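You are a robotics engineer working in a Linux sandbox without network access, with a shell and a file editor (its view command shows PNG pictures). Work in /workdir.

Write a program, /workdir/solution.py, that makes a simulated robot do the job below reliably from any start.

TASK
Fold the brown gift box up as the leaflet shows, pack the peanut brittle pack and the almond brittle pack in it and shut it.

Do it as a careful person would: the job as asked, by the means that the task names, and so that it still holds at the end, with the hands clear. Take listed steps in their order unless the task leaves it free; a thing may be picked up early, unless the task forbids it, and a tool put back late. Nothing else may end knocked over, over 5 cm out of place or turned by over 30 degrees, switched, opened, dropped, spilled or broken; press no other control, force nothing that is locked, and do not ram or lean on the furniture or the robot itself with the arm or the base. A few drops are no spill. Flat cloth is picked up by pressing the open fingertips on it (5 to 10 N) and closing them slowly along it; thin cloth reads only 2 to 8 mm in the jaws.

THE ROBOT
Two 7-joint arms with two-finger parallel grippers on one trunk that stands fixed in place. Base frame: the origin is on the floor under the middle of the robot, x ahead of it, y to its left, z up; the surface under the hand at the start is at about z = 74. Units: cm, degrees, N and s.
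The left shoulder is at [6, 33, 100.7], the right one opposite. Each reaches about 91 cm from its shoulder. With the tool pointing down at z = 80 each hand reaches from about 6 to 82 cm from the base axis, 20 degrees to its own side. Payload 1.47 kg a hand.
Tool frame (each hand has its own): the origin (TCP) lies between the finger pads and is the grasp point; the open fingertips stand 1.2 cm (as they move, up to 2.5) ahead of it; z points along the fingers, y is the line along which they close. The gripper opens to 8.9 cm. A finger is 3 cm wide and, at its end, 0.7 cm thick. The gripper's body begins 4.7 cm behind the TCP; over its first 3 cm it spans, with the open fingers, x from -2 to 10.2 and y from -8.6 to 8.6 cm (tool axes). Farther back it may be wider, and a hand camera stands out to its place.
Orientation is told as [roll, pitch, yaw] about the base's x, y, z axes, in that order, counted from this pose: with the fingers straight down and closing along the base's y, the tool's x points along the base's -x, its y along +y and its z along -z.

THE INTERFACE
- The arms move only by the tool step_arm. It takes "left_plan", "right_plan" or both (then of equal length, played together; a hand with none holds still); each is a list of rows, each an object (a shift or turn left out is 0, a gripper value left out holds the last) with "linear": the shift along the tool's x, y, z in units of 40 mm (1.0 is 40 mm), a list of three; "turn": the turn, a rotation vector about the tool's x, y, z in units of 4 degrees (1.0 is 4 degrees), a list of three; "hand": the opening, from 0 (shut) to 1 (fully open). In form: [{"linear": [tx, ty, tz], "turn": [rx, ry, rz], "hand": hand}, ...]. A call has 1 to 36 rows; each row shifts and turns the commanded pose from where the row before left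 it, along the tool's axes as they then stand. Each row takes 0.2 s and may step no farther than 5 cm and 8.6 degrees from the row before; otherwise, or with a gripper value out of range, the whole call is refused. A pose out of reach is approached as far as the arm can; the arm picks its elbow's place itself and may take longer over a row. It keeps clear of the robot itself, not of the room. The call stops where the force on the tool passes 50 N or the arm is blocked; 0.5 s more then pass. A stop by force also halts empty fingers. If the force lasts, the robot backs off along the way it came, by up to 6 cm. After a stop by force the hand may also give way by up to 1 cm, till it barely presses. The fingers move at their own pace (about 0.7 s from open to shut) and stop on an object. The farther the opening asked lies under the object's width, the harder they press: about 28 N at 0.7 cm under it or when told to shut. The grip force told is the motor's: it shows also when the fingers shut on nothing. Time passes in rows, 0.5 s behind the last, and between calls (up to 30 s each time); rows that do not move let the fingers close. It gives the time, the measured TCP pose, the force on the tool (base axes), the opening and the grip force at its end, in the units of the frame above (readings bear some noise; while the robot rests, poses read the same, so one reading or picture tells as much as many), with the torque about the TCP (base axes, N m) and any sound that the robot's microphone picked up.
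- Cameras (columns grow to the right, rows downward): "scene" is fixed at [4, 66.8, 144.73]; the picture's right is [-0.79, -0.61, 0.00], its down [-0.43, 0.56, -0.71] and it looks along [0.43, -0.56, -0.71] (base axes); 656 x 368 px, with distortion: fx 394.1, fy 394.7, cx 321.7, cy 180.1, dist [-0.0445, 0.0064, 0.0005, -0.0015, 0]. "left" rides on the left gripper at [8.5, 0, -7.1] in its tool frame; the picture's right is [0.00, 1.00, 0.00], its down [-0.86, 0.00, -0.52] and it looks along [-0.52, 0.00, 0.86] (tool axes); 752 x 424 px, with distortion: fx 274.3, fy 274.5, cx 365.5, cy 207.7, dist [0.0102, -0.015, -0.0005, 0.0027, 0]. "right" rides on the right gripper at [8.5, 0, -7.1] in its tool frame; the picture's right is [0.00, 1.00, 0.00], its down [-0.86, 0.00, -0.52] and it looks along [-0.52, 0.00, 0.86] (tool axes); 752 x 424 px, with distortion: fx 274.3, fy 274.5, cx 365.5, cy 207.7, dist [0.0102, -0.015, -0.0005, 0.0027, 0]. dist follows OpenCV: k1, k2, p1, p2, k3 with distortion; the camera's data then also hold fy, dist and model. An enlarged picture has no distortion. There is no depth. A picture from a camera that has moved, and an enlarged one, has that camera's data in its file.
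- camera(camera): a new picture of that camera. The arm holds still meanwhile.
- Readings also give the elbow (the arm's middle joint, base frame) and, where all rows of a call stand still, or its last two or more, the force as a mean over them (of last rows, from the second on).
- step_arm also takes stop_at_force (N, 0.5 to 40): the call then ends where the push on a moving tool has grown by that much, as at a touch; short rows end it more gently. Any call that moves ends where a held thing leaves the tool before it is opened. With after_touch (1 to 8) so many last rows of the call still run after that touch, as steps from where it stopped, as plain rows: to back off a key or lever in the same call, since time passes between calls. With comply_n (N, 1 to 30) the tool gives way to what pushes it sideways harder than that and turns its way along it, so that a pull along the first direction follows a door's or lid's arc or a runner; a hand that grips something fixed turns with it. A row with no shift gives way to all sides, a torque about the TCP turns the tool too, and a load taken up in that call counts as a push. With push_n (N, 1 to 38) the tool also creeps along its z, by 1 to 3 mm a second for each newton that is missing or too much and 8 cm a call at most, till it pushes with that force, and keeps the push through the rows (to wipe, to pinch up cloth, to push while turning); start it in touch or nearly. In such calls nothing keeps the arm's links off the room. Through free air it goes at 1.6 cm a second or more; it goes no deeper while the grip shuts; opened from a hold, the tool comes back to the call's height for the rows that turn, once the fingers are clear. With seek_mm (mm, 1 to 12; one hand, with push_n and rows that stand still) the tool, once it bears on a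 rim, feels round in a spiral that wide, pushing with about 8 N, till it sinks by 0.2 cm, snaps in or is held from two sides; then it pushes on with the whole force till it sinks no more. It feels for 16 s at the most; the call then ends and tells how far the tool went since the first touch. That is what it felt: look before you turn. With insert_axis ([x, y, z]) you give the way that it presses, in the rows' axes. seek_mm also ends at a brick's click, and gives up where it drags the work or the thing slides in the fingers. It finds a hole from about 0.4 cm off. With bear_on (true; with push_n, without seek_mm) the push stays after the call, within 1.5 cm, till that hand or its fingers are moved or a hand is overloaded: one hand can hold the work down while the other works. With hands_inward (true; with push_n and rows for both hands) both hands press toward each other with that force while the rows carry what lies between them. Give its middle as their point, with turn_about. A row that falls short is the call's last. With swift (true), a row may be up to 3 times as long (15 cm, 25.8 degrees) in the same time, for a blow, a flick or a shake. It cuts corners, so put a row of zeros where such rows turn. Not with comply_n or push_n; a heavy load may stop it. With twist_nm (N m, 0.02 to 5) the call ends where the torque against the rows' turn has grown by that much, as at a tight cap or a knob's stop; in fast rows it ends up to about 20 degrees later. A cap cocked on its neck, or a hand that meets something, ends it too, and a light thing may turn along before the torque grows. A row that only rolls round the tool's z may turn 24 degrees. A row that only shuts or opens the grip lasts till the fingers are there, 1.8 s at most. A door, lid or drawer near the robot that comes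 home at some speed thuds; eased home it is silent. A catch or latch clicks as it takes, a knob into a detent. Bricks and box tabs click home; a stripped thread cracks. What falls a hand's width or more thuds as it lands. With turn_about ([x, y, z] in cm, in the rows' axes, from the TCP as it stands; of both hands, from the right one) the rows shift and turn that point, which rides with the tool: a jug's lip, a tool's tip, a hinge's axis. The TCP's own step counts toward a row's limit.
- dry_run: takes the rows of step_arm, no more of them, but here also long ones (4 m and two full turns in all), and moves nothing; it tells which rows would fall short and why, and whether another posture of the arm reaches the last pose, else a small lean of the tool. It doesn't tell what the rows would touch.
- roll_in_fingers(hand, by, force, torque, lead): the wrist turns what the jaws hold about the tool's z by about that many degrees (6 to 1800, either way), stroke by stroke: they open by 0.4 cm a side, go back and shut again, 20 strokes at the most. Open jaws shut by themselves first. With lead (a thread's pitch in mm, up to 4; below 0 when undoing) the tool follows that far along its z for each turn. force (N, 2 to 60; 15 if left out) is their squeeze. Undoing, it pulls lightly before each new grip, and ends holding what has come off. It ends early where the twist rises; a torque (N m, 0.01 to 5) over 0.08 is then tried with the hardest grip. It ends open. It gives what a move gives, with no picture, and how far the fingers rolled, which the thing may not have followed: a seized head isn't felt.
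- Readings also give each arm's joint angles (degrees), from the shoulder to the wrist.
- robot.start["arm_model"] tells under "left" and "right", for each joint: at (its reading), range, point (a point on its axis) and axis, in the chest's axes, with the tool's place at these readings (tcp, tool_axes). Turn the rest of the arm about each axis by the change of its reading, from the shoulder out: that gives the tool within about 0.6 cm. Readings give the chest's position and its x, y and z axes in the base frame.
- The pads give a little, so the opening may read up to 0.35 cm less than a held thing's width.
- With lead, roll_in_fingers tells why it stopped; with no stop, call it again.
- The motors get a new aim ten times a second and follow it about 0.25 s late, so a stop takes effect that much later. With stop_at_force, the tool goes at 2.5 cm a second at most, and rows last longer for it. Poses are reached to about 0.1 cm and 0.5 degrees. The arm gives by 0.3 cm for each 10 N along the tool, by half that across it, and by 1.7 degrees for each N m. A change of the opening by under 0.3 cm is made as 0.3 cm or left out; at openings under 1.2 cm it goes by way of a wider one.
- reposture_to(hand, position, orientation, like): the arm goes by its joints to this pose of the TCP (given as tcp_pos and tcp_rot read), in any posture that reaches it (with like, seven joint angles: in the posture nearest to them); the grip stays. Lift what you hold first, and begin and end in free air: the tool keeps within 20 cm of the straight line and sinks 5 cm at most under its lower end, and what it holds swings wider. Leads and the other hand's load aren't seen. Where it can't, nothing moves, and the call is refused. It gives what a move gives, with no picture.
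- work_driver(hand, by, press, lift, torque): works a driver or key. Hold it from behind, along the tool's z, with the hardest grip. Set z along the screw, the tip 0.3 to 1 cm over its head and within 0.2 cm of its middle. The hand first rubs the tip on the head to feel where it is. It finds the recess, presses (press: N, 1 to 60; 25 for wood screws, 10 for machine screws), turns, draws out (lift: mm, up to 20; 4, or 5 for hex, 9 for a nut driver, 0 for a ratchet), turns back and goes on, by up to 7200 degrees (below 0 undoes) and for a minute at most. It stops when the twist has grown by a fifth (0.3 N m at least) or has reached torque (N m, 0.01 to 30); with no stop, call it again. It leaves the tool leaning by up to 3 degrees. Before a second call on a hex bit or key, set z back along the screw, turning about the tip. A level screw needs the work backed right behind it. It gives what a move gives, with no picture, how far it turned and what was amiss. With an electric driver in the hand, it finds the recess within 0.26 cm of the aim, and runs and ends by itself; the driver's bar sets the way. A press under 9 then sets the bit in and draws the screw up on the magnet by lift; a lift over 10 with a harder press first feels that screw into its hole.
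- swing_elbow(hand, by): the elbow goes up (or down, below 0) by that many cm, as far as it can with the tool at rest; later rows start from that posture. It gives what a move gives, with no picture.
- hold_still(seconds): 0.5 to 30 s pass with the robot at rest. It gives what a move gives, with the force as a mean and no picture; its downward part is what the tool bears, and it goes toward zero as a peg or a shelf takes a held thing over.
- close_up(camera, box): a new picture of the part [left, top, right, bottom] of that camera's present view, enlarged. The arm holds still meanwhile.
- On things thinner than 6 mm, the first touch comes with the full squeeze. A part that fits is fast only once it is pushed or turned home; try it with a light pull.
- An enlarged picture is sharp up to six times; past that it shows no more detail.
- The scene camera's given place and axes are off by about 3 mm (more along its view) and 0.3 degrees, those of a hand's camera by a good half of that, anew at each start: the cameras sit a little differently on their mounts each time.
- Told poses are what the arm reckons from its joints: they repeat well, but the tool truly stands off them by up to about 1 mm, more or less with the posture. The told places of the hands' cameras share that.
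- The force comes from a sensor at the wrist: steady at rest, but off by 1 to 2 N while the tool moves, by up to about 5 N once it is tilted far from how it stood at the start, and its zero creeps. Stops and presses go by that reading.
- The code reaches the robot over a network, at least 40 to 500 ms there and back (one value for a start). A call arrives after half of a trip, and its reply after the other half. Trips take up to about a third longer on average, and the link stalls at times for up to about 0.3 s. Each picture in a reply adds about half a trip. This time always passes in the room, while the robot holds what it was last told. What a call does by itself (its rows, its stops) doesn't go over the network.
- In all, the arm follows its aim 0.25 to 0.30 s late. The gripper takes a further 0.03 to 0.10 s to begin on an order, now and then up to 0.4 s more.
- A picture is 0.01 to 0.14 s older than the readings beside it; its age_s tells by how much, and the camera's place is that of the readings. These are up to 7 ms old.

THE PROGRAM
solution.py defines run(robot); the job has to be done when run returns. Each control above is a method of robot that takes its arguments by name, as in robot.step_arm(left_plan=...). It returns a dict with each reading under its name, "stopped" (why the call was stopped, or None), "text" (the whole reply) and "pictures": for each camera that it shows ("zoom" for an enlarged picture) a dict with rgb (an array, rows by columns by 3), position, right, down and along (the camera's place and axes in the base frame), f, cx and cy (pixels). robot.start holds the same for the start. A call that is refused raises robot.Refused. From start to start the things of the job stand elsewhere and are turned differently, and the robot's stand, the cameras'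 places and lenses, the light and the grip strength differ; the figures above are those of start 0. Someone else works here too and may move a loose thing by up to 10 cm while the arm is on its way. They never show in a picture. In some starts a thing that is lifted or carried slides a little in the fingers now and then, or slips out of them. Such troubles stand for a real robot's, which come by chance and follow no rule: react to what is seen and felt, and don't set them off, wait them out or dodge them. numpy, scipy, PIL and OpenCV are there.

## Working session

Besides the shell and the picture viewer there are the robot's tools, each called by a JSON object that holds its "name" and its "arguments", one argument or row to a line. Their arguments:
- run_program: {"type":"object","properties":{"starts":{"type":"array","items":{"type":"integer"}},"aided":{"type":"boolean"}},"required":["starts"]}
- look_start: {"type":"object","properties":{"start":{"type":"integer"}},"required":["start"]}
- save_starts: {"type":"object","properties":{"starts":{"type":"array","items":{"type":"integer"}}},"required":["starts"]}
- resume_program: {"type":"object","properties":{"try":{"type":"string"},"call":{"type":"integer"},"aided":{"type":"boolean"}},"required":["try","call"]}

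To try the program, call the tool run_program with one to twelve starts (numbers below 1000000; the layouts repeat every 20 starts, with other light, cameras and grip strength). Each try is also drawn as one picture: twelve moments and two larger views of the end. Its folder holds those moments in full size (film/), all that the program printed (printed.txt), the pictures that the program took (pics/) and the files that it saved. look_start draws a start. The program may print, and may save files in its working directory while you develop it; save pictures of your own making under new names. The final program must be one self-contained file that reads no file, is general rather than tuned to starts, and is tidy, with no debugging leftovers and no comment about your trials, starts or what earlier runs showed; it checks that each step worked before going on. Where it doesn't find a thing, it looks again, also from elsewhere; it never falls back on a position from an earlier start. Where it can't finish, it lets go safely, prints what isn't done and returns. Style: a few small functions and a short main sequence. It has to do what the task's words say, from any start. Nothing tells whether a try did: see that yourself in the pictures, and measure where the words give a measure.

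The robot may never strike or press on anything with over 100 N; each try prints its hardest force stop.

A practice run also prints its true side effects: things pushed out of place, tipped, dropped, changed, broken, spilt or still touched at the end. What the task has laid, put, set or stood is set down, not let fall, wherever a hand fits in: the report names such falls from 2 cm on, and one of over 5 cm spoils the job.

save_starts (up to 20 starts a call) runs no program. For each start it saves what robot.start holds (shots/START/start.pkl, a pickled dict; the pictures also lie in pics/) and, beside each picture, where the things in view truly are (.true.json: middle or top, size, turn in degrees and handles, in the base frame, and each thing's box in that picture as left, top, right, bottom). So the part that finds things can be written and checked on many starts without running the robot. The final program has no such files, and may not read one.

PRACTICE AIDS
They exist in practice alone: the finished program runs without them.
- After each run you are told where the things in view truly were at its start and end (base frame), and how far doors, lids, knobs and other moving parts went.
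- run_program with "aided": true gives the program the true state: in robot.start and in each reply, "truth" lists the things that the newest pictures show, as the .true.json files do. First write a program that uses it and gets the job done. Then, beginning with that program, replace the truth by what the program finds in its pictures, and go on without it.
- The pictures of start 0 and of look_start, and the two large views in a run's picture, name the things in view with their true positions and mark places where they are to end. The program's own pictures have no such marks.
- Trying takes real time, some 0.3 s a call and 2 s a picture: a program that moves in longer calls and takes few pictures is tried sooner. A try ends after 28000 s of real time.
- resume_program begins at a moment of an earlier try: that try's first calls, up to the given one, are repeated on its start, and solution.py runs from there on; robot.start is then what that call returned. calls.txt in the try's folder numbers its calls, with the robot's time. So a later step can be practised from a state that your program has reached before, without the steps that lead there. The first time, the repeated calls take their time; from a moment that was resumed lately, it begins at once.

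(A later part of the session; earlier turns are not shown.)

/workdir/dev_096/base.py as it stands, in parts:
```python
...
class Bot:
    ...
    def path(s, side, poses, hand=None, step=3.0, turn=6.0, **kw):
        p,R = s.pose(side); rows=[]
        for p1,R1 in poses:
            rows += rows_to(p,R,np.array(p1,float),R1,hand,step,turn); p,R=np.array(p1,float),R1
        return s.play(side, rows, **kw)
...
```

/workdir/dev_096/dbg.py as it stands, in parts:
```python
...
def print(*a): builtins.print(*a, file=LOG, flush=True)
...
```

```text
truly, parts that move: brown gift box front wall turns from 90 (shut) to 0 (open) degrees: -0 at the start, -0 to 90.6 on the way, 89.4 at the end; brown gift box left side turns from 90 (shut) to 0 (open) degrees: 0 at the start, 0 to 152.9 on the way, 91.2 at the end; brown gift box left front ear turns from 90 (shut) to 0 (open) degrees: -0 at the start, -53.2 to 153.6 on the way, 89.6 at the end; brown gift box wall top turns from 90 (shut) to 0 (open) degrees: -0 at the start, -0 to 98.4 on the way, 86.3 at the end; brown gift box inner wall turns from 90 (shut) to 0 (open) degrees: -0 at the start, -0 to 109 on the way, 92.8 at the end; brown gift box back wall turns from 90 (shut) to 0 (open) degrees: -0 at the start, -0 to 90.7 on the way, 87.4 at the end; brown gift box left back ear turns from 90 (shut) to 0 (open) degrees: 0 at the start, -53.2 to 159.4 on the way, 91.6 at the end; brown gift box right side turns from 90 (shut) to 0 (open) degrees: 0 at the start, 0 to 148 on the way, 89.7 at the end
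The box is folded, packed and shut.

start 37606: the program ran to its end; ended at 1074 s after 659 calls; force stops 0; side effects: none; picture: runs/106_start37606/film.png
truly, at the start (base frame, cm): brown gift box middle [46.4, 14.7, 74.1], turned -54.0 degrees; peanut brittle pack middle [49.2, -19.1, 75.7], turned -139.0 degrees; brown gift box inside top [46.5, 14.8, 74.3], turned -54.0 degrees; almond brittle pack middle [42.1, -25.3, 75.7], turned -139.0 degrees; brittle board middle [45.6, -22.2, 74.4], turned -139.0 degrees; brown gift box left side middle [39.9, 23.5, 74.1], turned to 0.0 degrees (shut 90.0, open 0.0); brown gift box front wall middle [38.3, 8.9, 74.1], turned to -0.0 degrees (shut 90.0, open 0.0); brown gift box left front ear middle [31.7, 17.5, 74.1], turned to -0.0 degrees (shut 90.0, open 0.0); brown gift box back wall middle [54.4, 20.6, 74.1], turned to -0.0 degrees (shut 90.0, open 0.0); brown gift box left back ear middle [47.9, 29.3, 74.1], turned to 0.0 degrees (shut 90.0, open 0.0); brown gift box wall top middle [36.3, 7.3, 74.1], turned to -0.0 degrees (shut 90.0, open 0.0); brown gift box inner wall middle [34.2, 5.8, 74.1], turned to 0.0 degrees (shut 90.0, open 0.0); brown gift box right side middle [52.8, 5.9, 74.1], turned to 0.0 degrees (shut 90.0, open 0.0); brown gift box right front ear middle [44.6, -0.1, 74.1], turned to -0.0 degrees (shut 90.0, open 0.0); brown gift box right back ear middle [60.8, 11.7, 74.1], turned to 0.0 degrees (shut 90.0, open 0.0); brown gift box lid middle [62.0, 26.1, 74.1], turned to 0.0 degrees (shut 90.0, open 0.0)
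truly, at the end (base frame, cm): brown gift box middle [46.1, 11.0, 74.1], turned 0.0 degrees; brown gift box inside top [46.1, 11.2, 74.3], turned 0.0 degrees; brown gift box left lid wing middle [38.0, 11.4, 76.8], turned to 94.5 degrees (shut 90.0, open 0.0); brown gift box left side middle [37.4, 11.1, 76.4], turned to 89.2 degrees (shut 90.0, open 0.0); brown gift box lid middle [46.1, 11.6, 78.5], turned to 92.4 degrees (shut 90.0, open 0.0); brown gift box wall top middle [46.0, 3.7, 78.7], turned to 89.8 degrees (shut 90.0, open 0.0); brown gift box left back ear middle [40.0, 18.4, 76.4], turned to 89.4 degrees (shut 90.0, open 0.0); brown gift box lid flap middle [46.0, 4.4, 76.6], turned to 87.5 degrees (shut 90.0, open 0.0); brown gift box inner wall middle [46.0, 4.0, 76.4], turned to 89.3 degrees (shut 90.0, open 0.0); brown gift box front wall middle [46.0, 3.3, 76.4], turned to 89.3 degrees (shut 90.0, open 0.0); brown gift box back wall middle [46.2, 18.7, 76.4], turned to 88.5 degrees (shut 90.0, open 0.0); brittle board middle [45.6, -22.2, 74.4], turned -139.0 degrees; brown gift box right lid wing middle [54.1, 11.3, 76.8], turned to 96.1 degrees (shut 90.0, open 0.0); brown gift box right side middle [54.8, 10.9, 76.4], turned to 89.2 degrees (shut 90.0, open 0.0)
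truly, parts that move: brown gift box left side turns from 90 (shut) to 0 (open) degrees: 0 at the start, 0 to 145.4 on the way, 89.2 at the end; brown gift box front wall turns from 90 (shut) to 0 (open) degrees: -0 at the start, -0 to 90.6 on the way, 89.3 at the end; brown gift box left front ear turns from 90 (shut) to 0 (open) degrees: -0 at the start, -26.3 to 157 on the way, 89.6 at the end; brown gift box back wall turns from 90 (shut) to 0 (open) degrees: -0 at the start, -0 to 90.7 on the way, 88.5 at the end; brown gift box left back ear turns from 90 (shut) to 0 (open) degrees: 0 at the start, -26.3 to 161.1 on the way, 89.4 at the end; brown gift box wall top turns from 90 (shut) to 0 (open) degrees: -0 at the start, -0 to 98.1 on the way, 89.8 at the end; brown gift box inner wall turns from 90 (shut) to 0 (open) degrees: 0 at the start, 0 to 108.4 on the way, 89.3 at the end; brown gift box right side turns from 90 (shut) to 0 (open) degrees: 0 at the start, 0 to 145.6 on the way, 89.2 at the end
The box is folded, packed and shut.

start 38727: the program ran to its end; ended at 1121 s after 655 calls; force stops 0; side effects: none; picture: runs/106_start38727/film.png
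truly, at the start (base frame, cm): brown gift box middle [47.9, 19.4, 74.1], turned -59.0 degrees; peanut brittle pack middle [55.4, -26.0, 75.7], turned 130.0 degrees; brown gift box inside top [48.1, 19.4, 74.3], turned -59.0 degrees; almond brittle pack middle [49.3, -18.8, 75.7], turned 130.0 degrees; brown gift box front wall middle [39.4, 14.3, 74.1], turned to -0.0 degrees (shut 90.0, open 0.0); brown gift box wall top middle [37.1, 13.0, 74.1], turned to -0.0 degrees (shut 90.0, open 0.0); brown gift box inner wall middle [35.0, 11.7, 74.1], turned to 0.0 degrees (shut 90.0, open 0.0); brown gift box left front ear middle [33.6, 23.6, 74.1], turned to -0.0 degrees (shut 90.0, open 0.0); brown gift box left side middle [42.4, 28.8, 74.1], turned to 0.0 degrees (shut 90.0, open 0.0); brown gift box right front ear middle [44.7, 4.8, 74.1], turned to -0.0 degrees (shut 90.0, open 0.0); brown gift box right side middle [53.5, 10.0, 74.1], turned to 0.0 degrees (shut 90.0, open 0.0); brown gift box back wall middle [56.5, 24.4, 74.1], turned to -0.0 degrees (shut 90.0, open 0.0); brown gift box left back ear middle [50.9, 33.8, 74.1], turned to 0.0 degrees (shut 90.0, open 0.0); brown gift box right back ear middle [62.0, 15.0, 74.1], turned to 0.0 degrees (shut 90.0, open 0.0); brittle board middle [52.4, -22.4, 74.4], turned 130.0 degrees; brown gift box lid middle [64.5, 29.2, 74.1], turned to 0.0 degrees (shut 90.0, open 0.0)
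truly, at the end (base frame, cm): brown gift box middle [46.1, 10.7, 74.1], turned 0.0 degrees; brown gift box inside top [46.1, 10.9, 74.3], turned 0.0 degrees; brown gift box left lid wing middle [38.1, 11.2, 76.8], turned to 95.7 degrees (shut 90.0, open 0.0); brown gift box left side middle [37.4, 10.8, 76.4], turned to 89.3 degrees (shut 90.0, open 0.0); brown gift box lid middle [46.1, 11.4, 78.5], turned to 92.7 degrees (shut 90.0, open 0.0); brown gift box wall top middle [46.1, 3.4, 78.7], turned to 88.2 degrees (shut 90.0, open 0.0); brown gift box left back ear middle [40.0, 18.0, 76.4], turned to 91.6 degrees (shut 90.0, open 0.0); brown gift box lid flap middle [46.1, 4.2, 76.6], turned to 87.1 degrees (shut 90.0, open 0.0); brown gift box inner wall middle [46.1, 3.8, 76.5], turned to 90.9 degrees (shut 90.0, open 0.0); brown gift box front wall middle [46.1, 3.1, 76.4], turned to 89.3 degrees (shut 90.0, open 0.0); brown gift box back wall middle [46.2, 18.5, 76.4], turned to 88.2 degrees (shut 90.0, open 0.0); brown gift box right lid wing middle [54.1, 11.1, 76.8], turned to 97.1 degrees (shut 90.0, open 0.0); brown gift box right side middle [54.8, 10.7, 76.4], turned to 89.2 degrees (shut 90.0, open 0.0); brittle board middle [52.4, -22.4, 74.4], turned 130.0 degrees
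truly, parts that move: brown gift box front wall turns from 90 (shut) to 0 (open) degrees: -0 at the start, -0 to 90.6 on the way, 89.3 at the end; brown gift box wall top turns from 90 (shut) to 0 (open) degrees: -0 at the start, -0 to 98.1 on the way, 88.2 at the end; brown gift box inner wall turns from 90 (shut) to 0 (open) degrees: 0 at the start, 0 to 108.6 on the way, 90.9 at the end; brown gift box left front ear turns from 90 (shut) to 0 (open) degrees: -0 at the start, -33.8 to 154.3 on the way, 89.6 at the end; brown gift box left side turns from 90 (shut) to 0 (open) degrees: 0 at the start, 0 to 147.9 on the way, 89.3 at the end; brown gift box right front ear turns from 90 (shut) to 0 (open) degrees: -0 at the start, -27.5 to 156.2 on the way, 89.6 at the end; brown gift box right side turns from 90 (shut) to 0 (open) degrees: 0 at the start, 0 to 145.9 on the way, 89.2 at the end; brown gift box back wall turns from 90 (shut) to 0 (open) degrees: -0 at the start, -0 to 90.7 on the way, 88.2 at the end
The box is folded, packed and shut.

start 39850: the program ran to its end; ended at 1149 s after 706 calls; force stops 0; side effects: none; picture: runs/106_start39850/film.png
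truly, at the start (base frame, cm): brown gift box middle [46.4, 16.8, 74.1], turned -144.0 degrees; peanut brittle pack middle [46.9, -26.1, 75.7], turned -92.0 degrees; brown gift box inside top [46.5, 16.7, 74.3], turned -144.0 degrees; almond brittle pack middle [46.6, -35.5, 75.7], turned -92.0 degrees; brittle board middle [46.7, -30.8, 74.4], turned -92.0 degrees; brown gift box right side middle [37.6, 10.4, 74.1], turned to 0.0 degrees (shut 90.0, open 0.0); brown gift box right front ear middle [31.6, 18.6, 74.1], turned to -0.0 degrees (shut 90.0, open 0.0); brown gift box right back ear middle [43.4, 2.4, 74.1], turned to 0.0 degrees (shut 90.0, open 0.0); brown gift box front wall middle [40.6, 24.8, 74.1], turned to -0.0 degrees (shut 90.0, open 0.0); brown gift box wall top middle [39.1, 26.9, 74.1], turned to -0.0 degrees (shut 90.0, open 0.0); brown gift box back wall middle [52.2, 8.8, 74.1], turned to -0.0 degrees (shut 90.0, open 0.0); brown gift box inner wall middle [37.6, 29.0, 74.1], turned to 0.0 degrees (shut 90.0, open 0.0); brown gift box right lid wing middle [49.9, -4.9, 74.1], turned to 0.0 degrees (shut 90.0, open 0.0); brown gift box left side middle [55.3, 23.2, 74.1], turned to 0.0 degrees (shut 90.0, open 0.0); brown gift box left front ear middle [49.3, 31.4, 74.1], turned to -0.0 degrees (shut 90.0, open 0.0); brown gift box lid middle [57.7, 1.1, 74.1], turned to 0.0 degrees (shut 90.0, open 0.0)
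truly, at the end (base frame, cm): brown gift box middle [46.0, 10.8, 74.1], turned 0.0 degrees; brown gift box inside top [46.0, 10.9, 74.3], turned 0.0 degrees; brown gift box left lid wing middle [38.0, 11.2, 76.8], turned to 95.8 degrees (shut 90.0, open 0.0); brown gift box left side middle [37.4, 10.7, 76.4], turned to 89.9 degrees (shut 90.0, open 0.0); brown gift box lid middle [46.0, 11.5, 78.5], turned to 93.5 degrees (shut 90.0, open 0.0); brown gift box wall top middle [46.1, 3.4, 78.7], turned to 89.9 degrees (shut 90.0, open 0.0); brown gift box left back ear middle [39.9, 18.1, 76.4], turned to 89.4 degrees (shut 90.0, open 0.0); brown gift box lid flap middle [46.1, 4.3, 76.6], turned to 86.0 degrees (shut 90.0, open 0.0); brown gift box inner wall middle [46.1, 3.8, 76.4], turned to 89.2 degrees (shut 90.0, open 0.0); brown gift box front wall middle [46.1, 3.1, 76.4], turned to 89.3 degrees (shut 90.0, open 0.0); brown gift box back wall middle [46.0, 18.5, 76.4], turned to 87.3 degrees (shut 90.0, open 0.0); brittle board middle [46.7, -30.9, 74.4], turned -92.0 degrees; brown gift box right lid wing middle [54.1, 11.3, 76.8], turned to 95.7 degrees (shut 90.0, open 0.0); brown gift box right side middle [54.7, 10.8, 76.4], turned to 89.7 degrees (shut 90.0, open 0.0)
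truly, parts that move: brown gift box right side turns from 90 (shut) to 0 (open) degrees: 0 at the start, 0 to 146.6 on the way, 89.7 at the end; brown gift box right front ear turns from 90 (shut) to 0 (open) degrees: -0 at the start, -27.9 to 156.3 on the way, 89.6 at the end; brown gift box right back ear turns from 90 (shut) to 0 (open) degrees: 0 at the start, -27.9 to 160.6 on the way, 89.9 at the end; brown gift box front wall turns from 90 (shut) to 0 (open) degrees: -0 at the start, -0 to 90.6 on the way, 89.3 at the end; brown gift box wall top turns from 90 (shut) to 0 (open) degrees: -0 at the start, -0 to 98.2 on the way, 89.9 at the end; brown gift box back wall turns from 90 (shut) to 0 (open) degrees: -0 at the start, -0 to 90.6 on the way, 87.3 at the end; brown gift box inner wall turns from 90 (shut) to 0 (open) degrees: 0 at the start, 0 to 108.1 on the way, 89.2 at the end; brown gift box right lid wing turns from 90 (shut) to 0 (open) degrees: 0 at the start, 0 to 164.1 on the way, 95.7 at the end
The box is folded, packed and shut.

start 40977: the program ran to its end; ended at 1303 s after 648 calls; force stops 0; side effects: none; picture: runs/106_start40977/film.png
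truly, at the start (base frame, cm): brown gift box middle [50.4, 13.6, 74.1], turned 10.0 degrees; peanut brittle pack middle [44.5, -17.8, 75.7], turned -105.0 degrees; brown gift box inside top [50.3, 13.8, 74.3], turned 10.0 degrees; almond brittle pack middle [42.0, -26.9, 75.7], turned -105.0 degrees; brittle board middle [43.2, -22.3, 74.4], turned -105.0 degrees; brown gift box inner wall middle [53.1, -1.2, 74.1], turned to 0.0 degrees (shut 90.0, open 0.0); brown gift box wall top middle [52.6, 1.3, 74.1], turned to -0.0 degrees (shut 90.0, open 0.0); brown gift box left back ear middle [37.9, 21.3, 74.1], turned to 0.0 degrees (shut 90.0, open 0.0); brown gift box back wall middle [48.6, 23.4, 74.1], turned to -0.0 degrees (shut 90.0, open 0.0); brown gift box left front ear middle [41.5, 1.6, 74.1], turned to -0.0 degrees (shut 90.0, open 0.0); brown gift box left side middle [39.6, 11.6, 74.1], turned to 0.0 degrees (shut 90.0, open 0.0); brown gift box left lid wing middle [37.1, 31.1, 74.1], turned to 0.0 degrees (shut 90.0, open 0.0); brown gift box front wall middle [52.2, 3.8, 74.1], turned to -0.0 degrees (shut 90.0, open 0.0); brown gift box lid middle [46.9, 32.6, 74.1], turned to 0.0 degrees (shut 90.0, open 0.0); brown gift box right back ear middle [59.3, 25.3, 74.1], turned to 0.0 degrees (shut 90.0, open 0.0); brown gift box right front ear middle [62.9, 5.6, 74.1], turned to -0.0 degrees (shut 90.0, open 0.0)
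truly, at the end (base frame, cm): brown gift box middle [46.3, 10.6, 74.1], turned -1.0 degrees; brown gift box inside top [46.3, 10.7, 74.3], turned -1.0 degrees; brown gift box left lid wing middle [38.3, 11.0, 76.9], turned to 94.3 degrees (shut 90.0, open 0.0); brown gift box left side middle [37.6, 10.7, 76.4], turned to 89.1 degrees (shut 90.0, open 0.0); brown gift box lid middle [46.3, 11.2, 78.6], turned to 92.2 degrees (shut 90.0, open 0.0); brown gift box wall top middle [46.2, 3.2, 78.7], turned to 88.7 degrees (shut 90.0, open 0.0); brown gift box left back ear middle [40.3, 18.0, 76.4], turned to 89.4 degrees (shut 90.0, open 0.0); brown gift box lid flap middle [46.2, 4.0, 76.8], turned to 87.6 degrees (shut 90.0, open 0.0); brown gift box inner wall middle [46.2, 3.6, 76.5], turned to 90.4 degrees (shut 90.0, open 0.0); brown gift box front wall middle [46.2, 2.9, 76.4], turned to 89.3 degrees (shut 90.0, open 0.0); brown gift box back wall middle [46.4, 18.3, 76.4], turned to 88.1 degrees (shut 90.0, open 0.0); brittle board middle [43.2, -22.4, 74.4], turned -105.0 degrees; brown gift box right lid wing middle [54.3, 10.8, 76.9], turned to 96.2 degrees (shut 90.0, open 0.0); brown gift box right side middle [55.0, 10.4, 76.4], turned to 89.1 degrees (shut 90.0, open 0.0)
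truly, parts that move: brown gift box inner wall turns from 90 (shut) to 0 (open) degrees: 0 at the start, 0 to 108.4 on the way, 90.4 at the end; brown gift box wall top turns from 90 (shut) to 0 (open) degrees: -0 at the start, -0 to 98.1 on the way, 88.7 at the end; brown gift box left back ear turns from 90 (shut) to 0 (open) degrees: 0 at the start, -20.9 to 159.5 on the way, 89.4 at the end; brown gift box back wall turns from 90 (shut) to 0 (open) degrees: -0 at the start, -0 to 90.6 on the way, 88.1 at the end; brown gift box left front ear turns from 90 (shut) to 0 (open) degrees: -0 at the start, -21 to 158 on the way, 89.6 at the end; brown gift box left side turns from 90 (shut) to 0 (open) degrees: 0 at the start, 0 to 143.5 on the way, 89.1 at the end; brown gift box left lid wing turns from 90 (shut) to 0 (open) degrees: 0 at the start, 0 to 159.3 on the way, 94.3 at the end; brown gift box front wall turns from 90 (shut) to 0 (open) degrees: -0 at the start, -0 to 90.7 on the way, 89.3 at the end
The box is folded, packed and shut.
```

```bash
cd /workdir && md5sum solution.py final_v2.py runs/106_start31004/solution.py && grep -n -E "open\(|pickle|truth|show\(|#D" solution.py; python3 - <<'E'
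from PIL import Image, ImageDraw
import glob, os
ds=sorted(glob.glob('runs/106_start*'))
W,H=340,236
m=Image.new('RGB',(W*5,(H+192)*2))
for i,d in enumerate(ds):
    rs=sorted(glob.glob(d+'/pics/*_right.png')); l=sorted(glob.glob(d+'/pics/*_left.png'))[-1]
    n=[(int(os.path.basename(f)[:3]),os.path.basename(f)[4]) for f in sorted(glob.glob(d+'/pics/*.png'))]
    k=[j for j,(a,c) in enumerate(n) if c=='r' and a>0][0]
    r=[int(os.path.basename(f)[:3]) for f in rs[2:]]
    print(d[5:],'front stage',n[k+1][0]-n[k][0],'| right pics',len(rs),'| gaps',[b-a for a,b in zip(r,r[1:])])
    a=Image.open(rs[-1]).convert('RGB').crop((150,70,500,330)).resize((W,H))
    b=Image.open(l).convert('RGB').resize((W,192))
    ImageDraw.Draw(a).text((4,4),d[5:],fill=(255,255,0))
    y=(H+192)*(i//5); m.paste(a,(W*(i%5),y)); m.paste(b,(W*(i%5),y+H))
m.save('/tmp/m106.png')
E
```

```text
6679814937d8c0e87b7385d8fa37b9cc  solution.py
6679814937d8c0e87b7385d8fa37b9cc  final_v2.py
6679814937d8c0e87b7385d8fa37b9cc  runs/106_start31004/solution.py
106_start31004 front stage 91 | right pics 8 | gaps [7, 34, 6, 7, 34]
106_start32113 front stage 94 | right pics 9 | gaps [7, 33, 7, 3, 7, 35]
106_start33238 front stage 98 | right pics 8 | gaps [7, 37, 6, 7, 35]
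106_start34340 front stage 91 | right pics 8 | gaps [7, 30, 6, 7, 31]
106_start35462 front stage 86 | right pics 9 | gaps [8, 31, 6, 3, 7, 32]
106_start36583 front stage 90 | right pics 8 | gaps [7, 35, 6, 7, 35]
106_start37606 front stage 90 | right pics 8 | gaps [8, 34, 6, 7, 34]
106_start38727 front stage 92 | right pics 8 | gaps [7, 35, 6, 7, 33]
106_start39850 front stage 94 | right pics 8 | gaps [7, 35, 6, 7, 35]
106_start40977 front stage 92 | right pics 8 | gaps [7, 35, 6, 7, 35]
```

View /tmp/m106.png

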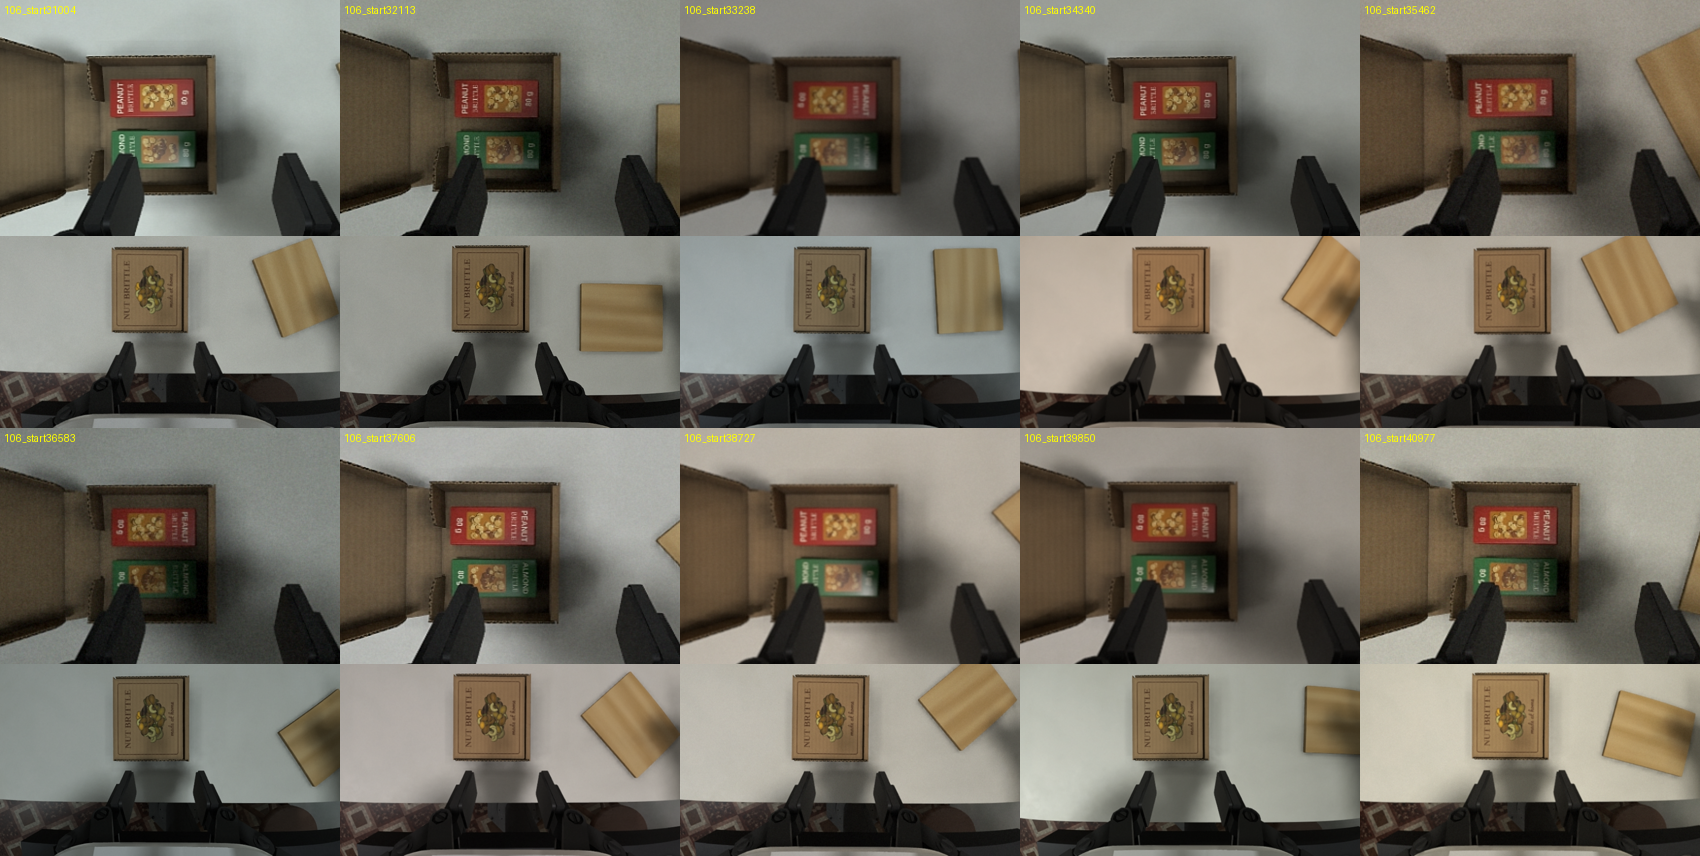

